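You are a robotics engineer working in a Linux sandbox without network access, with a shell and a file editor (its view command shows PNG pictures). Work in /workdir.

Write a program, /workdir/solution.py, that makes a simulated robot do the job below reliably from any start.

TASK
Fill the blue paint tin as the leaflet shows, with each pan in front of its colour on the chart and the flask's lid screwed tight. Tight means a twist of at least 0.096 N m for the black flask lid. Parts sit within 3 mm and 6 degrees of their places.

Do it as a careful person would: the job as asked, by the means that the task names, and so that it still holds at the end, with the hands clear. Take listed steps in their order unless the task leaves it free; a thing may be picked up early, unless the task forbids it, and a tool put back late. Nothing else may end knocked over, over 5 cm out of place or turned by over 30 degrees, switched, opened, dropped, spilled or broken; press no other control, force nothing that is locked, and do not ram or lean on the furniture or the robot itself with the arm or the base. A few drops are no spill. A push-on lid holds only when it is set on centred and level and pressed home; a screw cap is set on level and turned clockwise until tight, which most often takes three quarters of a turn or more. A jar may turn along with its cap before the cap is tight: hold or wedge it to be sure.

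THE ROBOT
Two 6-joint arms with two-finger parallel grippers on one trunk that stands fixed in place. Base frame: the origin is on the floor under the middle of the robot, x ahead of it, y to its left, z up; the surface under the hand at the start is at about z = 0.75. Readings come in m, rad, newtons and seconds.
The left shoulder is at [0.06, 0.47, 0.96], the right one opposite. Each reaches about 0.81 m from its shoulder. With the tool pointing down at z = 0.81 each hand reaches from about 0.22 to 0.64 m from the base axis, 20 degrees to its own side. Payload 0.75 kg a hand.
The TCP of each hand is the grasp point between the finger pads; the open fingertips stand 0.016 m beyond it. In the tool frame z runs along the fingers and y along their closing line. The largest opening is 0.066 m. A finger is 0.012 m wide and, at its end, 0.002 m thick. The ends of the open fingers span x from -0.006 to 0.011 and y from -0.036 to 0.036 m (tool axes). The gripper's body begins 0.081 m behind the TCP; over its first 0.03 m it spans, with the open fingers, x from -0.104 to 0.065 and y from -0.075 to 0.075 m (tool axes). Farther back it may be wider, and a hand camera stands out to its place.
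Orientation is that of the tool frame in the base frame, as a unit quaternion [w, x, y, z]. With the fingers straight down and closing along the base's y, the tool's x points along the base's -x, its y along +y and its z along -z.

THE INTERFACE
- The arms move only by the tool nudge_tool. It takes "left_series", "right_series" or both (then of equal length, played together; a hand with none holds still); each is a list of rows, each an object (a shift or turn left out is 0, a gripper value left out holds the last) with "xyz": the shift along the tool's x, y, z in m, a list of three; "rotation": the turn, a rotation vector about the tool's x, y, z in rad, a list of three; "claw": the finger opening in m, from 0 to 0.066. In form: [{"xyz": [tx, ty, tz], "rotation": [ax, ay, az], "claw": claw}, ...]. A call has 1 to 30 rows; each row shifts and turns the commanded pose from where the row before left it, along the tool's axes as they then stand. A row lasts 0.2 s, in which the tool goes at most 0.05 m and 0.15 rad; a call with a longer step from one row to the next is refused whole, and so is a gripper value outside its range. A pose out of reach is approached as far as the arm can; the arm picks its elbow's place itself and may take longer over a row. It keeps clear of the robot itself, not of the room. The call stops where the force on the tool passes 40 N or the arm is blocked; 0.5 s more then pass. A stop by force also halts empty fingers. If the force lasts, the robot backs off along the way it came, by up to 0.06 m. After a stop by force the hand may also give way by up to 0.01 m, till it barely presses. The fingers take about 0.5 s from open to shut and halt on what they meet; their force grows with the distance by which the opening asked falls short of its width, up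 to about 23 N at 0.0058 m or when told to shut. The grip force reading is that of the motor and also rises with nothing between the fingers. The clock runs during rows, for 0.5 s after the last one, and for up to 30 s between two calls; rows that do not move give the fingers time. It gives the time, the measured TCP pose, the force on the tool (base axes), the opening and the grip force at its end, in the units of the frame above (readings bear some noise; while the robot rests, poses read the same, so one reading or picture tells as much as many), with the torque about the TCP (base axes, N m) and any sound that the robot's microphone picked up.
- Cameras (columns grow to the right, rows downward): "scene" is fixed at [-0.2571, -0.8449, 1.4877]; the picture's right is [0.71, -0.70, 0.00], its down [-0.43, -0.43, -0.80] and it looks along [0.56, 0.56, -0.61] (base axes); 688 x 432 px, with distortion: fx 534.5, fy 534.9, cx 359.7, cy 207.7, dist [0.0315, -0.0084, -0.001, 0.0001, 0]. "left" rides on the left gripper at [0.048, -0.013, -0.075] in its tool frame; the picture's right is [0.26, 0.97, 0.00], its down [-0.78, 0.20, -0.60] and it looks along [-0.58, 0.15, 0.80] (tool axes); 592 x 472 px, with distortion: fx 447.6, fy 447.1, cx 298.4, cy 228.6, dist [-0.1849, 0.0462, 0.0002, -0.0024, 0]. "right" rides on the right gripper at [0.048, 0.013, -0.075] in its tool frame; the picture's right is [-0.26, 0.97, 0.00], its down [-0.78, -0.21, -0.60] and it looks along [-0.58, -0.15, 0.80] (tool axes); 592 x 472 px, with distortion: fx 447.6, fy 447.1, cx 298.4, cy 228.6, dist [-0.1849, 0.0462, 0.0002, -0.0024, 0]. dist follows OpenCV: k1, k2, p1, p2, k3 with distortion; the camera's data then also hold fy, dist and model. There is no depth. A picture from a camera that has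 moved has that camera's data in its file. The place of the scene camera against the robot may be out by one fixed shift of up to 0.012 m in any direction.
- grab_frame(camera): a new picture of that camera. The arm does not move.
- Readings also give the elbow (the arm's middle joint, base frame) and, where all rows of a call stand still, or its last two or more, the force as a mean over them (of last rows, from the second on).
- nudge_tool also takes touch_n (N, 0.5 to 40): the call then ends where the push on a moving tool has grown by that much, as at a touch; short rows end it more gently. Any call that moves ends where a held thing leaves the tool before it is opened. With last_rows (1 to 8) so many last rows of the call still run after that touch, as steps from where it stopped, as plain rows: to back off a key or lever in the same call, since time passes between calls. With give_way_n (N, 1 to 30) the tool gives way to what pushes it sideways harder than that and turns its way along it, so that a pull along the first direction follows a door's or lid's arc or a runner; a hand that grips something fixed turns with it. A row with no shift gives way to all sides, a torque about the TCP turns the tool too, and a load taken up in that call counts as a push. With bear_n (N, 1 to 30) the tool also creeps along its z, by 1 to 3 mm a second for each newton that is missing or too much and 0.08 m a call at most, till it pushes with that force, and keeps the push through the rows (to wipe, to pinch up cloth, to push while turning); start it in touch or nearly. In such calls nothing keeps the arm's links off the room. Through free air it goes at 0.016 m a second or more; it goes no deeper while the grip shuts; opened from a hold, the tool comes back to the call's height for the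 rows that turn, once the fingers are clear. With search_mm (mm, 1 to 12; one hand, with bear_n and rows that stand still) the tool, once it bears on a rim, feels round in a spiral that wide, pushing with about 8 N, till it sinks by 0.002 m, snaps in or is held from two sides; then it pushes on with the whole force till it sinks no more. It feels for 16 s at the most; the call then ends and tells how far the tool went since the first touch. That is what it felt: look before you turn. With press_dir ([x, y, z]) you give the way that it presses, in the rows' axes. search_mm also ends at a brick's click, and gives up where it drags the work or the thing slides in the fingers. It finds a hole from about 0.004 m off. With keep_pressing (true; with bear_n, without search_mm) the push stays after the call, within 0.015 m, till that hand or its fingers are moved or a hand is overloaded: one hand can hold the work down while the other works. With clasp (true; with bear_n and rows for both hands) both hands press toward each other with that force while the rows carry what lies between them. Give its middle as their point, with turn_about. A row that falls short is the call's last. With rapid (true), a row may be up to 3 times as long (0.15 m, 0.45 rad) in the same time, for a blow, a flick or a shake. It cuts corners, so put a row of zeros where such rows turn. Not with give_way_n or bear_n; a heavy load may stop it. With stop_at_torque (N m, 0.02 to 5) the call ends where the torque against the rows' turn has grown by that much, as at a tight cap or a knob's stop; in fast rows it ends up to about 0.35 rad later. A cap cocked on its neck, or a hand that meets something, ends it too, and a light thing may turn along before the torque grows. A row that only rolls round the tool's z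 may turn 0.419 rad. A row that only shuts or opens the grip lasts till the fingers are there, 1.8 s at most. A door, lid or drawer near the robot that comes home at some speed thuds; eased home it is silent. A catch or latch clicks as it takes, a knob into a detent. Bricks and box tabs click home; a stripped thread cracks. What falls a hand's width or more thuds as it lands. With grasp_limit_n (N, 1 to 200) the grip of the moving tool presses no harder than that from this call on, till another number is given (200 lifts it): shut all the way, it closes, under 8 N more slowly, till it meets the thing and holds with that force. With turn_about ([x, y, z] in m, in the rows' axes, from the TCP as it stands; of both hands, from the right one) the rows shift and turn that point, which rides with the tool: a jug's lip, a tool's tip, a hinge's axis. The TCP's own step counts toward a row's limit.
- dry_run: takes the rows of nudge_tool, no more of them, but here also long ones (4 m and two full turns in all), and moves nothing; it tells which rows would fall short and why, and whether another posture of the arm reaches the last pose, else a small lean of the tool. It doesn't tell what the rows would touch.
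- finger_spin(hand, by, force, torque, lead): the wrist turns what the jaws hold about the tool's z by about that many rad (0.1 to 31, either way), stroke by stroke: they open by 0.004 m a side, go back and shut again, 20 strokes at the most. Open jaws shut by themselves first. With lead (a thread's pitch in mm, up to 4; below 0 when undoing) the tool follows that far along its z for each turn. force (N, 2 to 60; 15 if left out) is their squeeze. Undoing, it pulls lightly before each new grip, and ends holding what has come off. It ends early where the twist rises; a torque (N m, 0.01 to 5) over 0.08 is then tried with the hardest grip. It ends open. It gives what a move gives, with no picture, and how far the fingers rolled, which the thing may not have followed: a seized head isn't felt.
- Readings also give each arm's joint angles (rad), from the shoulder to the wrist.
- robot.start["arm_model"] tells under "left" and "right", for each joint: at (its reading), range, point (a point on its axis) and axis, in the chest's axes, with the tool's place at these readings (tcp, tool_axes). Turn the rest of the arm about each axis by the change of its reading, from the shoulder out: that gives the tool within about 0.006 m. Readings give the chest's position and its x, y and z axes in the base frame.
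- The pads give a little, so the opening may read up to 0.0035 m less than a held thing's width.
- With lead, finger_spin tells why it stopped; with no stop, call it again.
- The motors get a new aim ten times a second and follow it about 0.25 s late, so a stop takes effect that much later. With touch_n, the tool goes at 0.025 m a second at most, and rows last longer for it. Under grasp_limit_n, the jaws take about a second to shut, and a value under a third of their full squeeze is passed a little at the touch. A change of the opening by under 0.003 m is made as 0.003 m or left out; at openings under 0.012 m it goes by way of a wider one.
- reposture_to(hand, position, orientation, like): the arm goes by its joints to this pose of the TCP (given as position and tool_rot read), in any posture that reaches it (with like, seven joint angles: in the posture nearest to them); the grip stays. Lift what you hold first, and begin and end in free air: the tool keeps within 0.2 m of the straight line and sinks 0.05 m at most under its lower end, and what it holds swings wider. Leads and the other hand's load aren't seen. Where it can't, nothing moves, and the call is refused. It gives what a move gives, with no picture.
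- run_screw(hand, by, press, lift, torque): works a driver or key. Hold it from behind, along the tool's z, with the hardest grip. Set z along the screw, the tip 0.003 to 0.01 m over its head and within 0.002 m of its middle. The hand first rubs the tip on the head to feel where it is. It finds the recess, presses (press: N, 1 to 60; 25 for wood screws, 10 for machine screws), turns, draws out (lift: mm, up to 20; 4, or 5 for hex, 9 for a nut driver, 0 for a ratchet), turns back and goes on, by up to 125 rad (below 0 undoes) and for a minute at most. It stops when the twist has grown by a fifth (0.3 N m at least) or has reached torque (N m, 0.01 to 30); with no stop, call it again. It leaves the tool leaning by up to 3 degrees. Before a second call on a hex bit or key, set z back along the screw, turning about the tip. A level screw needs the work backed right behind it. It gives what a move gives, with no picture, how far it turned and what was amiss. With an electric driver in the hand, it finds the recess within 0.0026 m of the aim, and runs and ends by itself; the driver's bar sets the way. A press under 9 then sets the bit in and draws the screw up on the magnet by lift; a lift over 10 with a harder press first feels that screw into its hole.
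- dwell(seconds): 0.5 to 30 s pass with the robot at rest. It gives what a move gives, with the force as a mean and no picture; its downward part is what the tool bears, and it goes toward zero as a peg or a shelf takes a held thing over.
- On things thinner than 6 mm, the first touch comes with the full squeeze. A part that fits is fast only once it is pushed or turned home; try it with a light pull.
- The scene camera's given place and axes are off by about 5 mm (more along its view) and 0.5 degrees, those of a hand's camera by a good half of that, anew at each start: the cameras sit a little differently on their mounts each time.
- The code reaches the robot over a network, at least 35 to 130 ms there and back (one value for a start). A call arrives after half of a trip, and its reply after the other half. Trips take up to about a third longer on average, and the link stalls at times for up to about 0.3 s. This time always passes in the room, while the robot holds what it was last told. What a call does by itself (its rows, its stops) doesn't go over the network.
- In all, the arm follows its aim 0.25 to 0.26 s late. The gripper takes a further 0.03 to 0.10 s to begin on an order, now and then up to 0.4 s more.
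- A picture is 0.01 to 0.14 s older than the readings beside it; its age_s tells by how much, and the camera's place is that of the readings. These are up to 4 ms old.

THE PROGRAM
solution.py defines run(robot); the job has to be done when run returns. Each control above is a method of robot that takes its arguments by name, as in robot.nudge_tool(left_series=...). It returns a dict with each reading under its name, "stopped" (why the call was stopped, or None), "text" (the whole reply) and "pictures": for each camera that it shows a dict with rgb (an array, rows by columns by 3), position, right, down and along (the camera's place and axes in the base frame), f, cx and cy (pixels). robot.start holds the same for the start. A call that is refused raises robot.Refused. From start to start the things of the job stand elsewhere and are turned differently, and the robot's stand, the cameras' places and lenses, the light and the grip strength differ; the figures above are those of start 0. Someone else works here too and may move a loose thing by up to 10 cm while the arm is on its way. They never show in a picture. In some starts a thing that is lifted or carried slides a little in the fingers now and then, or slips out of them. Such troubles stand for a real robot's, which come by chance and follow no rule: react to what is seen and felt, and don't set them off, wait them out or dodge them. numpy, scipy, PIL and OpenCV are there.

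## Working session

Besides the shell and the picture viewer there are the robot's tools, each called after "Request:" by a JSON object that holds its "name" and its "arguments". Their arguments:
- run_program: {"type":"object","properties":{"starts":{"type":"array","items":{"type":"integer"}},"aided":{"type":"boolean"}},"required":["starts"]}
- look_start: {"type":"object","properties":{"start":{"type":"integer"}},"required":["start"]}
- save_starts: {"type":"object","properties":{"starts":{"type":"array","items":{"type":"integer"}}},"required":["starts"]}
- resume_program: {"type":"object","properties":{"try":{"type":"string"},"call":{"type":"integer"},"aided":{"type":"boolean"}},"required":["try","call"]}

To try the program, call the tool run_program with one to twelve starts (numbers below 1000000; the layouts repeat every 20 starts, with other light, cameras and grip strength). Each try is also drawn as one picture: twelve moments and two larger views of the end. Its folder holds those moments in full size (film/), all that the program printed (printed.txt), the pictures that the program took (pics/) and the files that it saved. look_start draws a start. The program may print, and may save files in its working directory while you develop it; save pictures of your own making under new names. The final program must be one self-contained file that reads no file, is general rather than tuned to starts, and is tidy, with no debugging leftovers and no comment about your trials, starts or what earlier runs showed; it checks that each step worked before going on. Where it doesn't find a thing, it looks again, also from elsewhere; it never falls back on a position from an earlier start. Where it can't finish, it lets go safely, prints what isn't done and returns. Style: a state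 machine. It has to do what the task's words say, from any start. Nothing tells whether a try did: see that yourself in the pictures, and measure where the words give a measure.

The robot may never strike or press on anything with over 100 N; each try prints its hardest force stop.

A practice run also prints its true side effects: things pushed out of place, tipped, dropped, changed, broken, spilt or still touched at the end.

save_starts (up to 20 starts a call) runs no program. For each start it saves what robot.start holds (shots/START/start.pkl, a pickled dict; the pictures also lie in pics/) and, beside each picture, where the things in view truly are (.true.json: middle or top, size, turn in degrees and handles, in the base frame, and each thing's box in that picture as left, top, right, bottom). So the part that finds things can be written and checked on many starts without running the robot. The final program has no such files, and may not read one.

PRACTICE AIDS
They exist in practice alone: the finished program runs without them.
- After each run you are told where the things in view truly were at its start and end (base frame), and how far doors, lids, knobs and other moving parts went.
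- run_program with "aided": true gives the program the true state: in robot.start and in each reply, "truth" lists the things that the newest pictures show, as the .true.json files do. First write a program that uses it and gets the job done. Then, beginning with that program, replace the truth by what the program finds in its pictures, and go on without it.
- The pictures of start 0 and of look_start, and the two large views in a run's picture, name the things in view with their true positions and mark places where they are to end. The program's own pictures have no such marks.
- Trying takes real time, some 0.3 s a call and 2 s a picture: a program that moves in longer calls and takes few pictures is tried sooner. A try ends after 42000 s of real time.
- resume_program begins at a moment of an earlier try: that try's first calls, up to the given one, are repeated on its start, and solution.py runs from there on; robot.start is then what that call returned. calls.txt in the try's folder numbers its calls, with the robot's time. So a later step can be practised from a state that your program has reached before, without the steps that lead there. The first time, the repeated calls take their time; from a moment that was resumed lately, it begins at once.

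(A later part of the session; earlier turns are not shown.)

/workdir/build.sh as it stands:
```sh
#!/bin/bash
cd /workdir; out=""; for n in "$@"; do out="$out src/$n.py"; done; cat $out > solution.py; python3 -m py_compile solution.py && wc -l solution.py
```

Request:
{"name": "run_program", "arguments": {"starts": [60,61,62,63,64,65,66,67,68,69,70,71]}}

```text
start 60: the program ran to its end; ended at 547 s after 314 calls; force stops 0; side effects: none; picture: runs/042_start60/film.png
truly, at the start (base frame, m): yellow paint pan middle [0.34, -0.23, 0.762], turned -65.0 degrees; orange paint pan middle [0.393, 0.165, 0.762], turned -97.0 degrees; red paint pan middle [0.393, -0.165, 0.762], turned -87.0 degrees; purple paint pan middle [0.333, 0.225, 0.762], turned -90.0 degrees; blue paint pan middle [0.333, -0.165, 0.762], turned -94.0 degrees; teal paint pan middle [0.393, 0.225, 0.762], turned -82.0 degrees; green paint pan middle [0.333, 0.165, 0.762], turned -92.0 degrees; brown paint pan middle [0.393, -0.225, 0.762], turned -84.0 degrees; red travel brush middle [0.467, 0.208, 0.77], turned -33.0 degrees; square water flask middle [0.467, -0.175, 0.774], turned -90.0 degrees; black flask lid middle [0.448, -0.236, 0.763], turned -95.0 degrees; blue paint tin middle [0.352, 0.0, 0.769], turned -90.0 degrees; paint parts board middle [0.405, 0.0, 0.761], turned -90.0 degrees; paint tin lid middle [0.456, 0.0, 0.762], turned to 180.0 degrees (shut 0.0, open 180.0); paint rag middle [0.633, 0.072, 0.759], its own corners [[0.712, 0.128, 0.754], [0.726, 0.044, 0.753], [0.574, -0.023, 0.753], [0.549, 0.141, 0.754]], 80% lying open; watercolour block middle [0.64, -0.115, 0.754], turned -90.0 degrees
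truly, at the end (base frame, m): yellow paint pan middle [0.365, 0.099, 0.779], turned 90.0 degrees; orange paint pan middle [0.366, 0.077, 0.779], turned 90.0 degrees; red paint pan middle [0.365, 0.054, 0.779], turned -90.0 degrees; purple paint pan middle [0.365, 0.031, 0.779], turned -90.0 degrees; blue paint pan middle [0.365, 0.008, 0.779], turned -90.0 degrees; teal paint pan middle [0.365, -0.014, 0.779], turned -90.0 degrees; green paint pan middle [0.366, -0.036, 0.779], turned -90.0 degrees; brown paint pan middle [0.366, -0.059, 0.779], turned -90.0 degrees; red travel brush middle [0.325, 0.029, 0.78], turned -179.0 degrees; square water flask middle [0.351, -0.094, 0.778], turned 89.0 degrees; black flask lid middle [0.351, -0.094, 0.794], turned -125.0 degrees; paint tin leaflet middle [0.406, -0.578, 0.883], turned -92.0 degrees
truly, parts that move: paint tin lid turns from 0 (shut) to 180 (open) degrees: 180 at the start, 180 to 180 on the way, 180 at the end

start 61: the program ran to its end; ended at 669 s after 391 calls; force stops 0; side effects: none; picture: runs/042_start61/film.png
truly, at the start (base frame, m): yellow paint pan middle [0.233, -0.275, 0.762], turned -85.0 degrees; orange paint pan middle [0.293, 0.115, 0.762], turned -97.0 degrees; red paint pan middle [0.293, -0.215, 0.762], turned -87.0 degrees; purple paint pan middle [0.233, 0.175, 0.762], turned -90.0 degrees; blue paint pan middle [0.233, -0.215, 0.762], turned -94.0 degrees; teal paint pan middle [0.312, 0.188, 0.762], turned -56.0 degrees; green paint pan middle [0.233, 0.115, 0.762], turned -92.0 degrees; brown paint pan middle [0.293, -0.275, 0.762], turned -84.0 degrees; red travel brush middle [0.367, 0.158, 0.77], turned -34.0 degrees; square water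 flask middle [0.367, -0.225, 0.774], turned -90.0 degrees; black flask lid middle [0.385, -0.292, 0.763], turned -76.0 degrees; paint tin lid middle [0.356, -0.05, 0.762], turned to 180.0 degrees (shut 0.0, open 180.0); paint parts board middle [0.305, -0.05, 0.761], turned -90.0 degrees; blue paint tin middle [0.252, -0.05, 0.769], turned -90.0 degrees; paint tin leaflet middle [0.324, -0.606, 0.883], turned -98.0 degrees; paint rag middle [0.533, 0.022, 0.759], its own corners [[0.612, 0.078, 0.754], [0.626, -0.006, 0.753], [0.474, -0.073, 0.753], [0.449, 0.091, 0.754]], 80% lying open
truly, at the end (base frame, m): yellow paint pan middle [0.267, 0.051, 0.779], turned -90.0 degrees; orange paint pan middle [0.267, 0.029, 0.779], turned -90.0 degrees; red paint pan middle [0.267, 0.006, 0.779], turned -89.0 degrees; purple paint pan middle [0.267, -0.017, 0.779], turned 90.0 degrees; blue paint pan middle [0.268, -0.039, 0.779], turned 90.0 degrees; teal paint pan middle [0.268, -0.062, 0.779], turned -89.0 degrees; green paint pan middle [0.268, -0.084, 0.779], turned 91.0 degrees; brown paint pan middle [0.268, -0.107, 0.779], turned -90.0 degrees; red travel brush middle [0.227, -0.02, 0.78], turned -178.0 degrees; square water flask middle [0.253, -0.142, 0.778], turned 0.0 degrees; black flask lid middle [0.253, -0.142, 0.794], turned -107.0 degrees; paint tin leaflet middle [0.324, -0.606, 0.883], turned -98.0 degrees; eraser middle [0.5, -0.325, 0.756], turned -65.0 degrees
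truly, parts that move: paint tin lid turns from 0 (shut) to 180 (open) degrees: 180 at the start, 180 to 180 on the way, 180 at the end
Trouble: the yellow pan is not where it was
Trouble: the orange pan is not where it was

start 62: the program ran to its end; ended at 624 s after 340 calls; force stops 0; side effects: none; picture: runs/042_start62/film.png
truly, at the start (base frame, m): yellow paint pan middle [0.383, -0.175, 0.762], turned -85.0 degrees; orange paint pan middle [0.443, 0.215, 0.762], turned -97.0 degrees; red paint pan middle [0.443, -0.115, 0.762], turned -87.0 degrees; purple paint pan middle [0.383, 0.275, 0.762], turned -90.0 degrees; blue paint pan middle [0.383, -0.115, 0.762], turned -94.0 degrees; teal paint pan middle [0.443, 0.275, 0.762], turned -82.0 degrees; green paint pan middle [0.368, 0.197, 0.762], turned 58.0 degrees; brown paint pan middle [0.443, -0.175, 0.762], turned -84.0 degrees; red travel brush middle [0.517, 0.258, 0.77], turned -32.0 degrees; square water flask middle [0.517, -0.125, 0.774], turned -90.0 degrees; black flask lid middle [0.517, -0.195, 0.763], turned -90.0 degrees; blue paint tin middle [0.402, 0.05, 0.769], turned -90.0 degrees; paint parts board middle [0.455, 0.05, 0.761], turned -90.0 degrees; paint tin lid middle [0.506, 0.05, 0.762], turned to 180.0 degrees (shut 0.0, open 180.0); paint tin leaflet middle [0.473, -0.512, 0.883], turned -93.0 degrees; eraser middle [0.65, -0.225, 0.756], turned -65.0 degrees
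truly, at the end (base frame, m): yellow paint pan middle [0.414, 0.15, 0.779], turned -90.0 degrees; orange paint pan middle [0.415, 0.128, 0.779], turned 90.0 degrees; red paint pan middle [0.414, 0.105, 0.779], turned -90.0 degrees; purple paint pan middle [0.415, 0.082, 0.779], turned 90.0 degrees; blue paint pan middle [0.415, 0.06, 0.779], turned -89.0 degrees; teal paint pan middle [0.415, 0.037, 0.779], turned -90.0 degrees; green paint pan middle [0.415, 0.015, 0.779], turned -89.0 degrees; brown paint pan middle [0.415, -0.008, 0.779], turned -90.0 degrees; red travel brush middle [0.375, 0.079, 0.78], turned -178.0 degrees; square water flask middle [0.4, -0.043, 0.778], turned -1.0 degrees; black flask lid middle [0.4, -0.043, 0.794], turned -126.0 degrees; paint tin leaflet middle [0.473, -0.512, 0.883], turned -93.0 degrees
truly, parts that move: paint tin lid turns from 0 (shut) to 180 (open) degrees: 180 at the start, 180 to 180 on the way, 180 at the end

start 63: the program ran to its end; ended at 554 s after 319 calls; force stops 0; side effects: none; picture: runs/042_start63/film.png
truly, at the start (base frame, m): yellow paint pan middle [0.246, -0.222, 0.762], turned 172.0 degrees; orange paint pan middle [0.293, 0.165, 0.762], turned -97.0 degrees; red paint pan middle [0.293, -0.165, 0.762], turned -87.0 degrees; purple paint pan middle [0.233, 0.225, 0.762], turned -90.0 degrees; blue paint pan middle [0.233, -0.165, 0.762], turned -94.0 degrees; teal paint pan middle [0.293, 0.225, 0.762], turned -82.0 degrees; green paint pan middle [0.233, 0.165, 0.762], turned -92.0 degrees; brown paint pan middle [0.293, -0.225, 0.762], turned -84.0 degrees; red travel brush middle [0.367, 0.208, 0.77], turned -33.0 degrees; square water flask middle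 [0.367, -0.175, 0.774], turned -90.0 degrees; black flask lid middle [0.377, -0.247, 0.763], turned -177.0 degrees; eraser middle [0.5, -0.275, 0.756], turned -65.0 degrees; blue paint tin middle [0.252, 0.0, 0.769], turned -90.0 degrees; paint tin lid middle [0.356, 0.0, 0.762], turned to 180.0 degrees (shut 0.0, open 180.0); paint parts board middle [0.305, 0.0, 0.761], turned -90.0 degrees; paint tin leaflet middle [0.332, -0.578, 0.883], turned -97.0 degrees
truly, at the end (base frame, m): yellow paint pan middle [0.267, 0.101, 0.779], turned -89.0 degrees; orange paint pan middle [0.267, 0.078, 0.779], turned -89.0 degrees; red paint pan middle [0.267, 0.056, 0.779], turned -89.0 degrees; purple paint pan middle [0.267, 0.033, 0.779], turned 91.0 degrees; blue paint pan middle [0.267, 0.011, 0.779], turned -89.0 degrees; teal paint pan middle [0.268, -0.012, 0.779], turned -89.0 degrees; green paint pan middle [0.268, -0.034, 0.779], turned -89.0 degrees; brown paint pan middle [0.268, -0.057, 0.779], turned -89.0 degrees; red travel brush middle [0.227, 0.03, 0.78], turned -178.0 degrees; square water flask middle [0.254, -0.092, 0.778], turned 0.0 degrees; black flask lid middle [0.254, -0.092, 0.794], turned 157.0 degrees; paint tin leaflet middle [0.332, -0.578, 0.883], turned -97.0 degrees; eraser middle [0.5, -0.275, 0.756], turned -65.0 degrees
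truly, parts that move: paint tin lid turns from 0 (shut) to 180 (open) degrees: 180 at the start, 180 to 180 on the way, 180 at the end

start 64: the program ran to its end; ended at 633 s after 353 calls; force stops 0; side effects: none; picture: runs/042_start64/film.png
truly, at the start (base frame, m): yellow paint pan middle [0.418, -0.126, 0.762], turned -2.0 degrees; orange paint pan middle [0.493, 0.265, 0.762], turned -97.0 degrees; red paint pan middle [0.493, -0.065, 0.762], turned -87.0 degrees; purple paint pan middle [0.416, 0.34, 0.762], turned 86.0 degrees; blue paint pan middle [0.433, -0.065, 0.762], turned -94.0 degrees; teal paint pan middle [0.48, 0.337, 0.762], turned -147.0 degrees; green paint pan middle [0.433, 0.265, 0.762], turned -92.0 degrees; brown paint pan middle [0.493, -0.125, 0.762], turned -84.0 degrees; red travel brush middle [0.567, 0.308, 0.77], turned -31.0 degrees; square water flask middle [0.567, -0.075, 0.774], turned -90.0 degrees; black flask lid middle [0.553, -0.156, 0.763], turned 125.0 degrees; blue paint tin middle [0.452, 0.1, 0.769], turned -90.0 degrees; paint parts board middle [0.505, 0.1, 0.761], turned -90.0 degrees; paint tin lid middle [0.556, 0.1, 0.762], turned to 180.0 degrees (shut 0.0, open 180.0); paint tin leaflet middle [0.55, -0.456, 0.883], turned -95.0 degrees
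truly, at the end (base frame, m): yellow paint pan middle [0.466, 0.202, 0.779], turned 90.0 degrees; orange paint pan middle [0.465, 0.18, 0.779], turned 90.0 degrees; red paint pan middle [0.466, 0.157, 0.779], turned -90.0 degrees; purple paint pan middle [0.466, 0.134, 0.779], turned 90.0 degrees; blue paint pan middle [0.466, 0.112, 0.779], turned -90.0 degrees; teal paint pan middle [0.466, 0.089, 0.779], turned -90.0 degrees; green paint pan middle [0.466, 0.067, 0.779], turned 91.0 degrees; brown paint pan middle [0.466, 0.044, 0.779], turned -90.0 degrees; red travel brush middle [0.426, 0.132, 0.78], turned -178.0 degrees; square water flask middle [0.451, 0.009, 0.778], turned -1.0 degrees; black flask lid middle [0.451, 0.009, 0.794], turned -162.0 degrees; paint tin leaflet middle [0.55, -0.456, 0.883], turned -95.0 degrees
truly, parts that move: paint tin lid turns from 0 (shut) to 180 (open) degrees: 180 at the start, 180 to 180 on the way, 180 at the end

start 65: the program ran to its end; ended at 634 s after 365 calls; force stops 0; side effects: none; picture: runs/042_start65/film.png
truly, at the start (base frame, m): yellow paint pan middle [0.414, -0.124, 0.762], turned 0.0 degrees; orange paint pan middle [0.493, 0.265, 0.762], turned -97.0 degrees; red paint pan middle [0.493, -0.065, 0.762], turned -87.0 degrees; purple paint pan middle [0.433, 0.325, 0.762], turned -90.0 degrees; blue paint pan middle [0.433, -0.065, 0.762], turned -94.0 degrees; teal paint pan middle [0.493, 0.325, 0.762], turned -82.0 degrees; green paint pan middle [0.42, 0.279, 0.762], turned -136.0 degrees; brown paint pan middle [0.493, -0.125, 0.762], turned -84.0 degrees; red travel brush middle [0.567, 0.308, 0.77], turned -31.0 degrees; square water flask middle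 [0.554, -0.063, 0.774], turned 89.0 degrees; black flask lid middle [0.567, -0.145, 0.763], turned -90.0 degrees; blue paint tin middle [0.452, 0.1, 0.769], turned -90.0 degrees; paint parts board middle [0.505, 0.1, 0.761], turned -90.0 degrees; paint tin lid middle [0.556, 0.1, 0.762], turned to 180.0 degrees (shut 0.0, open 180.0)
truly, at the end (base frame, m): yellow paint pan middle [0.464, 0.201, 0.779], turned 89.0 degrees; orange paint pan middle [0.465, 0.178, 0.779], turned 90.0 degrees; red paint pan middle [0.465, 0.156, 0.779], turned -90.0 degrees; purple paint pan middle [0.464, 0.133, 0.779], turned -90.0 degrees; blue paint pan middle [0.464, 0.11, 0.779], turned -90.0 degrees; teal paint pan middle [0.464, 0.088, 0.779], turned -90.0 degrees; green paint pan middle [0.464, 0.065, 0.779], turned 90.0 degrees; brown paint pan middle [0.464, 0.043, 0.779], turned -90.0 degrees; red travel brush middle [0.424, 0.129, 0.78], turned -179.0 degrees; square water flask middle [0.449, 0.008, 0.778], turned 179.0 degrees; black flask lid middle [0.449, 0.008, 0.794], turned -16.0 degrees; paint tin leaflet middle [0.526, -0.477, 0.883], turned -95.0 degrees
truly, parts that move: paint tin lid turns from 0 (shut) to 180 (open) degrees: 180 at the start, 180 to 180 on the way, 180 at the end

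start 66: the simulator could not run this start; take another

start 67: the program ran to its end; ended at 565 s after 338 calls; force stops 0; side effects: none; picture: runs/042_start67/film.png
truly, at the start (base frame, m): yellow paint pan middle [0.336, -0.141, 0.762], turned 139.0 degrees; orange paint pan middle [0.393, 0.265, 0.762], turned -97.0 degrees; red paint pan middle [0.393, -0.065, 0.762], turned -87.0 degrees; purple paint pan middle [0.333, 0.325, 0.762], turned -90.0 degrees; blue paint pan middle [0.333, -0.065, 0.762], turned -94.0 degrees; teal paint pan middle [0.393, 0.325, 0.762], turned -82.0 degrees; green paint pan middle [0.325, 0.257, 0.762], turned -43.0 degrees; brown paint pan middle [0.393, -0.125, 0.762], turned -84.0 degrees; red travel brush middle [0.467, 0.308, 0.77], turned -33.0 degrees; square water flask middle [0.467, -0.075, 0.774], turned -90.0 degrees; black flask lid middle [0.478, -0.132, 0.763], turned -12.0 degrees; blue paint tin middle [0.352, 0.1, 0.769], turned -90.0 degrees; paint parts board middle [0.405, 0.1, 0.761], turned -90.0 degrees; paint tin lid middle [0.456, 0.1, 0.762], turned to 180.0 degrees (shut 0.0, open 180.0); eraser middle [0.6, -0.175, 0.756], turned -65.0 degrees; paint tin leaflet middle [0.435, -0.487, 0.883], turned -86.0 degrees
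truly, at the end (base frame, m): yellow paint pan middle [0.366, 0.201, 0.779], turned 90.0 degrees; orange paint pan middle [0.366, 0.179, 0.779], turned 90.0 degrees; red paint pan middle [0.365, 0.156, 0.779], turned -91.0 degrees; purple paint pan middle [0.365, 0.134, 0.779], turned -90.0 degrees; blue paint pan middle [0.365, 0.111, 0.779], turned -90.0 degrees; teal paint pan middle [0.365, 0.089, 0.779], turned -91.0 degrees; green paint pan middle [0.365, 0.066, 0.779], turned -90.0 degrees; brown paint pan middle [0.365, 0.044, 0.779], turned -91.0 degrees; red travel brush middle [0.326, 0.132, 0.78], turned -179.0 degrees; square water flask middle [0.35, 0.009, 0.778], turned -1.0 degrees; black flask lid middle [0.35, 0.009, 0.794], turned -43.0 degrees; paint tin leaflet middle [0.435, -0.487, 0.883], turned -86.0 degrees
truly, parts that move: paint tin lid turns from 0 (shut) to 180 (open) degrees: 180 at the start, 180 to 180 on the way, 180 at the end
Trouble: the orange pan is not where it was

start 68: the program ran to its end; ended at 643 s after 375 calls; force stops 0; side effects: none; picture: runs/042_start68/film.png
truly, at the start (base frame, m): yellow paint pan middle [0.233, -0.175, 0.762], turned -85.0 degrees; orange paint pan middle [0.299, 0.206, 0.762], turned 120.0 degrees; red paint pan middle [0.31, -0.106, 0.762], turned -86.0 degrees; purple paint pan middle [0.233, 0.275, 0.762], turned -90.0 degrees; blue paint pan middle [0.233, -0.115, 0.762], turned -94.0 degrees; teal paint pan middle [0.293, 0.275, 0.762], turned -82.0 degrees; green paint pan middle [0.233, 0.215, 0.762], turned -92.0 degrees; brown paint pan middle [0.293, -0.175, 0.762], turned -84.0 degrees; red travel brush middle [0.367, 0.258, 0.77],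 turned -34.0 degrees; square water flask middle [0.367, -0.125, 0.774], turned -90.0 degrees; black flask lid middle [0.381, -0.183, 0.763], turned -62.0 degrees; paint tin lid middle [0.356, 0.05, 0.762], turned to 180.0 degrees (shut 0.0, open 180.0); blue paint tin middle [0.252, 0.05, 0.769], turned -90.0 degrees; paint parts board middle [0.305, 0.05, 0.761], turned -90.0 degrees; eraser middle [0.5, -0.225, 0.756], turned -65.0 degrees; watercolour block middle [0.54, -0.065, 0.754], turned -90.0 degrees
truly, at the end (base frame, m): yellow paint pan middle [0.265, 0.149, 0.779], turned 90.0 degrees; orange paint pan middle [0.265, 0.127, 0.779], turned 90.0 degrees; red paint pan middle [0.265, 0.104, 0.779], turned -90.0 degrees; purple paint pan middle [0.266, 0.081, 0.779], turned 90.0 degrees; blue paint pan middle [0.265, 0.059, 0.779], turned 90.0 degrees; teal paint pan middle [0.266, 0.036, 0.779], turned -90.0 degrees; green paint pan middle [0.266, 0.013, 0.779], turned 90.0 degrees; brown paint pan middle [0.266, -0.009, 0.779], turned -90.0 degrees; red travel brush middle [0.225, 0.081, 0.78], turned -179.0 degrees; square water flask middle [0.251, -0.044, 0.778], turned -91.0 degrees; black flask lid middle [0.251, -0.044, 0.794], turned -93.0 degrees; paint tin leaflet middle [0.364, -0.519, 0.883], turned -96.0 degrees
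truly, parts that move: paint tin lid turns from 0 (shut) to 180 (open) degrees: 180 at the start, 180 to 180 on the way, 180 at the end

start 69: the program ran to its end; ended at 503 s after 313 calls; force stops 0; side effects: none; picture: runs/042_start69/film.png
truly, at the start (base frame, m): yellow paint pan middle [0.283, -0.125, 0.762], turned -85.0 degrees; orange paint pan middle [0.353, 0.27, 0.762], turned -32.0 degrees; red paint pan middle [0.343, -0.065, 0.762], turned -87.0 degrees; purple paint pan middle [0.283, 0.325, 0.762], turned -90.0 degrees; teal paint pan middle [0.343, 0.325, 0.762], turned -82.0 degrees; green paint pan middle [0.283, 0.265, 0.762], turned -92.0 degrees; brown paint pan middle [0.352, -0.144, 0.762], turned -150.0 degrees; red travel brush middle [0.417, 0.308, 0.77], turned -33.0 degrees; square water flask middle [0.417, -0.075, 0.774], turned -90.0 degrees; black flask lid middle [0.417, -0.145, 0.763], turned -90.0 degrees; paint tin lid middle [0.406, 0.1, 0.762], turned to 180.0 degrees (shut 0.0, open 180.0); blue paint tin middle [0.302, 0.1, 0.769], turned -90.0 degrees; paint parts board middle [0.355, 0.1, 0.761], turned -90.0 degrees; paint rag middle [0.583, 0.172, 0.759], its own corners [[0.662, 0.228, 0.754], [0.676, 0.144, 0.753], [0.524, 0.077, 0.753], [0.499, 0.241, 0.754]], 80% lying open; eraser middle [0.55, -0.175, 0.756], turned -65.0 degrees; watercolour block middle [0.59, -0.015, 0.754], turned -90.0 degrees
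truly, at the end (base frame, m): yellow paint pan middle [0.316, 0.202, 0.779], turned -90.0 degrees; orange paint pan middle [0.315, 0.18, 0.779], turned -91.0 degrees; red paint pan middle [0.315, 0.157, 0.779], turned -90.0 degrees; purple paint pan middle [0.315, 0.134, 0.779], turned -90.0 degrees; blue paint pan middle [0.315, 0.112, 0.779], turned -90.0 degrees; teal paint pan middle [0.315, 0.09, 0.779], turned -90.0 degrees; green paint pan middle [0.315, 0.067, 0.779], turned -90.0 degrees; brown paint pan middle [0.315, 0.044, 0.779], turned -90.0 degrees; red travel brush middle [0.275, 0.132, 0.78], turned -179.0 degrees; square water flask middle [0.3, 0.01, 0.778], turned -1.0 degrees; black flask lid middle [0.3, 0.01, 0.794], turned -121.0 degrees; paint tin leaflet middle [0.395, -0.456, 0.883], turned -81.0 degrees
truly, parts that move: paint tin lid turns from 0 (shut) to 180 (open) degrees: 180 at the start, 180 to 180 on the way, 180 at the end

start 70: the program ran to its end; ended at 552 s after 317 calls; force stops 0; side effects: none; picture: runs/042_start70/film.png
truly, at the start (base frame, m): yellow paint pan middle [0.333, -0.225, 0.762], turned -85.0 degrees; orange paint pan middle [0.393, 0.165, 0.762], turned -97.0 degrees; red paint pan middle [0.393, -0.165, 0.762], turned -87.0 degrees; purple paint pan middle [0.317, 0.242, 0.762], turned 149.0 degrees; blue paint pan middle [0.319, -0.154, 0.762], turned -167.0 degrees; teal paint pan middle [0.393, 0.225, 0.762], turned -82.0 degrees; green paint pan middle [0.333, 0.165, 0.762], turned -92.0 degrees; brown paint pan middle [0.38, -0.221, 0.762], turned -68.0 degrees; red travel brush middle [0.467, 0.208, 0.77], turned -31.0 degrees; square water flask middle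 [0.453, -0.177, 0.774], turned 28.0 degrees; black flask lid middle [0.467, -0.245, 0.763], turned -90.0 degrees; blue paint tin middle [0.352, 0.0, 0.769], turned -90.0 degrees; paint parts board middle [0.405, 0.0, 0.761], turned -90.0 degrees; paint tin lid middle [0.456, 0.0, 0.762], turned to 180.0 degrees (shut 0.0, open 180.0); paint rag middle [0.633, 0.072, 0.759], its own corners [[0.712, 0.128, 0.754], [0.726, 0.044, 0.753], [0.574, -0.023, 0.753], [0.549, 0.141, 0.754]], 80% lying open; watercolour block middle [0.64, -0.115, 0.754], turned -90.0 degrees
truly, at the end (base frame, m): yellow paint pan middle [0.366, 0.1, 0.779], turned 90.0 degrees; orange paint pan middle [0.366, 0.078, 0.779], turned 90.0 degrees; red paint pan middle [0.367, 0.055, 0.779], turned -90.0 degrees; purple paint pan middle [0.367, 0.033, 0.779], turned 90.0 degrees; blue paint pan middle [0.367, 0.01, 0.779], turned -89.0 degrees; teal paint pan middle [0.367, -0.013, 0.779], turned -90.0 degrees; green paint pan middle [0.367, -0.035, 0.779], turned -89.0 degrees; brown paint pan middle [0.367, -0.058, 0.779], turned -90.0 degrees; red travel brush middle [0.327, 0.03, 0.78], turned -178.0 degrees; square water flask middle [0.353, -0.092, 0.778], turned 180.0 degrees; black flask lid middle [0.353, -0.092, 0.794], turned -121.0 degrees; paint tin leaflet middle [0.466, -0.564, 0.883], turned -92.0 degrees
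truly, parts that move: paint tin lid turns from 0 (shut) to 180 (open) degrees: 180 at the start, 180 to 180 on the way, 180 at the end

start 71: the program ran to its end; ended at 622 s after 376 calls; force stops 0; side effects: none; picture: runs/042_start71/film.png
truly, at the start (base frame, m): yellow paint pan middle [0.233, -0.075, 0.762], turned -85.0 degrees; orange paint pan middle [0.293, 0.315, 0.762], turned -97.0 degrees; red paint pan middle [0.293, -0.015, 0.762], turned -87.0 degrees; purple paint pan middle [0.233, 0.375, 0.762], turned -90.0 degrees; blue paint pan middle [0.233, -0.015, 0.762], turned -94.0 degrees; teal paint pan middle [0.293, 0.375, 0.762], turned -82.0 degrees; green paint pan middle [0.233, 0.315, 0.762], turned -92.0 degrees; brown paint pan middle [0.275, -0.061, 0.762], turned 164.0 degrees; red travel brush middle [0.367, 0.358, 0.77], turned -32.0 degrees; square water flask middle [0.367, -0.025, 0.774], turned -90.0 degrees; black flask lid middle [0.364, -0.082, 0.763], turned -104.0 degrees; paint tin lid middle [0.356, 0.15, 0.762], turned to 180.0 degrees (shut 0.0, open 180.0); blue paint tin middle [0.252, 0.15, 0.769], turned -90.0 degrees; paint parts board middle [0.305, 0.15, 0.761], turned -90.0 degrees; eraser middle [0.5, -0.125, 0.756], turned -65.0 degrees; paint rag middle [0.533, 0.222, 0.759], its own corners [[0.612, 0.278, 0.754], [0.626, 0.194, 0.753], [0.474, 0.127, 0.753], [0.449, 0.291, 0.754]], 80% lying open
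truly, at the end (base frame, m): yellow paint pan middle [0.267, 0.25, 0.779], turned -90.0 degrees; orange paint pan middle [0.267, 0.228, 0.779], turned 90.0 degrees; red paint pan middle [0.267, 0.205, 0.779], turned -90.0 degrees; purple paint pan middle [0.267, 0.183, 0.779], turned -90.0 degrees; blue paint pan middle [0.267, 0.16, 0.779], turned 90.0 degrees; teal paint pan middle [0.267, 0.137, 0.779], turned -89.0 degrees; green paint pan middle [0.267, 0.114, 0.779], turned -90.0 degrees; brown paint pan middle [0.267, 0.092, 0.779], turned 90.0 degrees; red travel brush middle [0.227, 0.18, 0.78], turned -179.0 degrees; square water flask middle [0.252, 0.057, 0.778], turned -1.0 degrees; black flask lid middle [0.252, 0.057, 0.794], turned -134.0 degrees; paint tin leaflet middle [0.344, -0.419, 0.883], turned -82.0 degrees; blue paint tin middle [0.252, 0.15, 0.769], turned -90.0 degrees; paint tin lid middle [0.356, 0.15, 0.762], turned to 180.0 degrees (shut 0.0, open 180.0); paint parts board middle [0.305, 0.15, 0.761], turned -90.0 degrees; creature sketch middle [0.584, -0.473, 0.835], its own corners [[0.501, -0.354, 0.797], [0.501, -0.592, 0.796], [0.667, -0.592, 0.874], [0.667, -0.354, 0.874]], 93% lying open
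truly, parts that move: paint tin lid turns from 0 (shut) to 180 (open) degrees: 180 at the start, 180 to 180 on the way, 180 at the end
```

```bash
cd /workdir && ./build.sh kin vis model arm find plan job && cp solution.py final_c.py; for d in runs/042_start*; do echo "== $d: inserts $(grep -c '^INSERT' $d/trace.txt) slides $(grep -c 'move 1.5' $d/trace.txt) setdown $(grep -c '^SET_DOWN' $d/trace.txt) inspect $(grep -c '^INSPECT' $d/trace.txt)"; grep twists $d/trace.txt | tail -1 | cut -c1-150; grep -A14 '^INSPECT' $d/trace.txt | grep -c look; done; ls runs/042_start66 2>/dev/null
```

```text
1711 solution.py
== runs/042_start60: inserts 9 slides 10 setdown 0 inspect 2
     twists [ 6. 16. 13.  9. 13. 17. 11. 17. 24. 30. 26. 28. 42. 37.] 52 [ -0.  -92.7  31.9  -0.   -0.1 -37.6]
3
== runs/042_start61: inserts 9 slides 9 setdown 3 inspect 2
     twists [10.  8. 10. 11. 15. 22. 12. 10. 13. 29. 33. 30. 38. 33.] 68 [  0.2 -92.2  30.7   0.1  -0.3 -39.8]
3
== runs/042_start62: inserts 9 slides 10 setdown 1 inspect 2
     twists [13. 21. 17. 15. 11. 18. 16. 17. 22. 26. 30. 36. 34. 53.] 57 [ -0.2 -92.7  32.   -0.1  -0.1 -32.6]
3
== runs/042_start63: inserts 9 slides 9 setdown 0 inspect 2
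     twists [13. 14. 20.  7.  9. 11. 17. 17. 24. 22. 28. 34. 36. 55.] 66 [ -0.2 -92.5  31.5   0.1  -0.2 -37.8]
3
== runs/042_start64: inserts 9 slides 9 setdown 2 inspect 2
     twists [ 7.  5.  7. 11.  7.  7. 13. 12. 14. 21. 20. 23. 25. 39.] 58 [ -0.7 -90.6  30.3  -0.2  -0.6 -60.6]
3
== runs/042_start65: inserts 9 slides 11 setdown 2 inspect 2
     twists [13. 15.  7.  9. 12.  5. 13. 17. 15. 22. 22. 24. 33. 38.] 56 [ -0.9 -92.   31.7  -0.1   0.  -47.2]
3
== runs/042_start67: inserts 9 slides 9 setdown 1 inspect 2
     twists [15. 14. 20. 20. 20. 25. 35. 28. 30. 33. 21. 25. 37. 40.] 59 [ -0.  -91.6  29.8   0.2  -0.1 -63.3]
3
== runs/042_start68: inserts 9 slides 10 setdown 4 inspect 2
     twists [ 8. 17. 15.  8. 14. 11.  6. 10. 17. 36. 28. 25. 31. 54.] 55 [  0.3 -91.7  30.9   0.4   0.  -52. ]
3
== runs/042_start69: inserts 9 slides 10 setdown 0 inspect 2
     twists [15. 17. 14. 14. 15. 16. 16. 13. 19. 24. 34. 37. 37. 47.] 54 [ -0.3 -92.3  32.3  -0.1  -0.3 -38.8]
3
== runs/042_start70: inserts 9 slides 9 setdown 0 inspect 2
     twists [ 9. 17. 18. 16. 18. 23. 16. 29. 28. 27. 35. 36. 36. 42.] 57 [  0.8 -92.1  31.8   0.2  -0.3 -43.3]
3
== runs/042_start71: inserts 9 slides 11 setdown 4 inspect 2
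     twists [17. 14. 14. 16. 22. 27. 30. 33. 29. 27. 28. 27. 32. 33.] 58 [  0.6 -91.2  30.    0.4   0.  -68.2]
3
```

View /workdir/runs/042_start61/film.png

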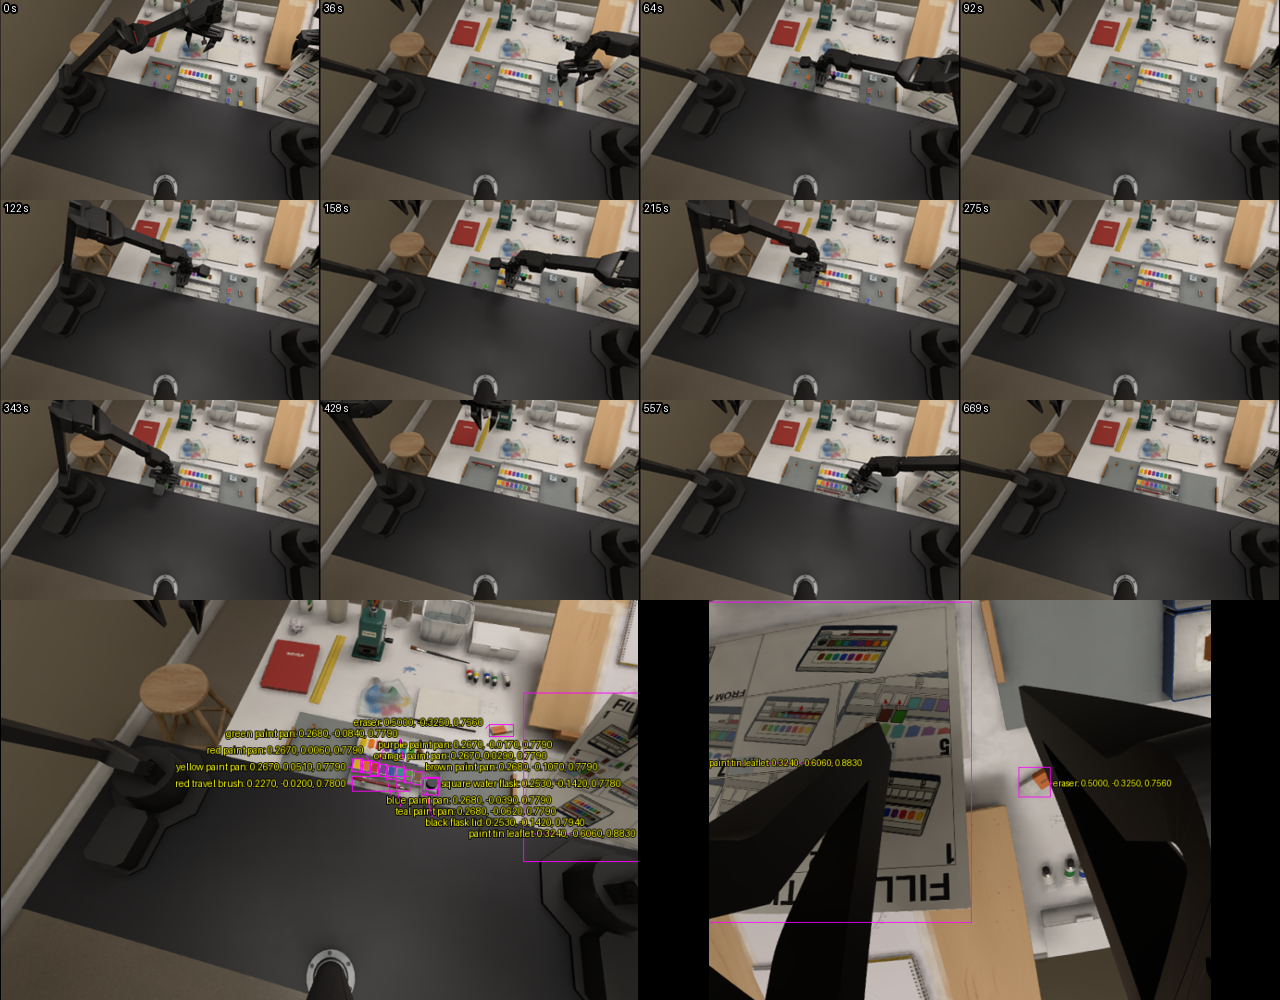

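```bash
cd /workdir && cmp solution.py final_c.py && grep -nE "open\(|pickle|truth|TRACE|start [0-9]" solution.py; python3 -m pyflakes solution.py 2>&1 | head; awk 'length>120' solution.py | wc -l
```

```text
python3.13: No module named pyflakes
0
```

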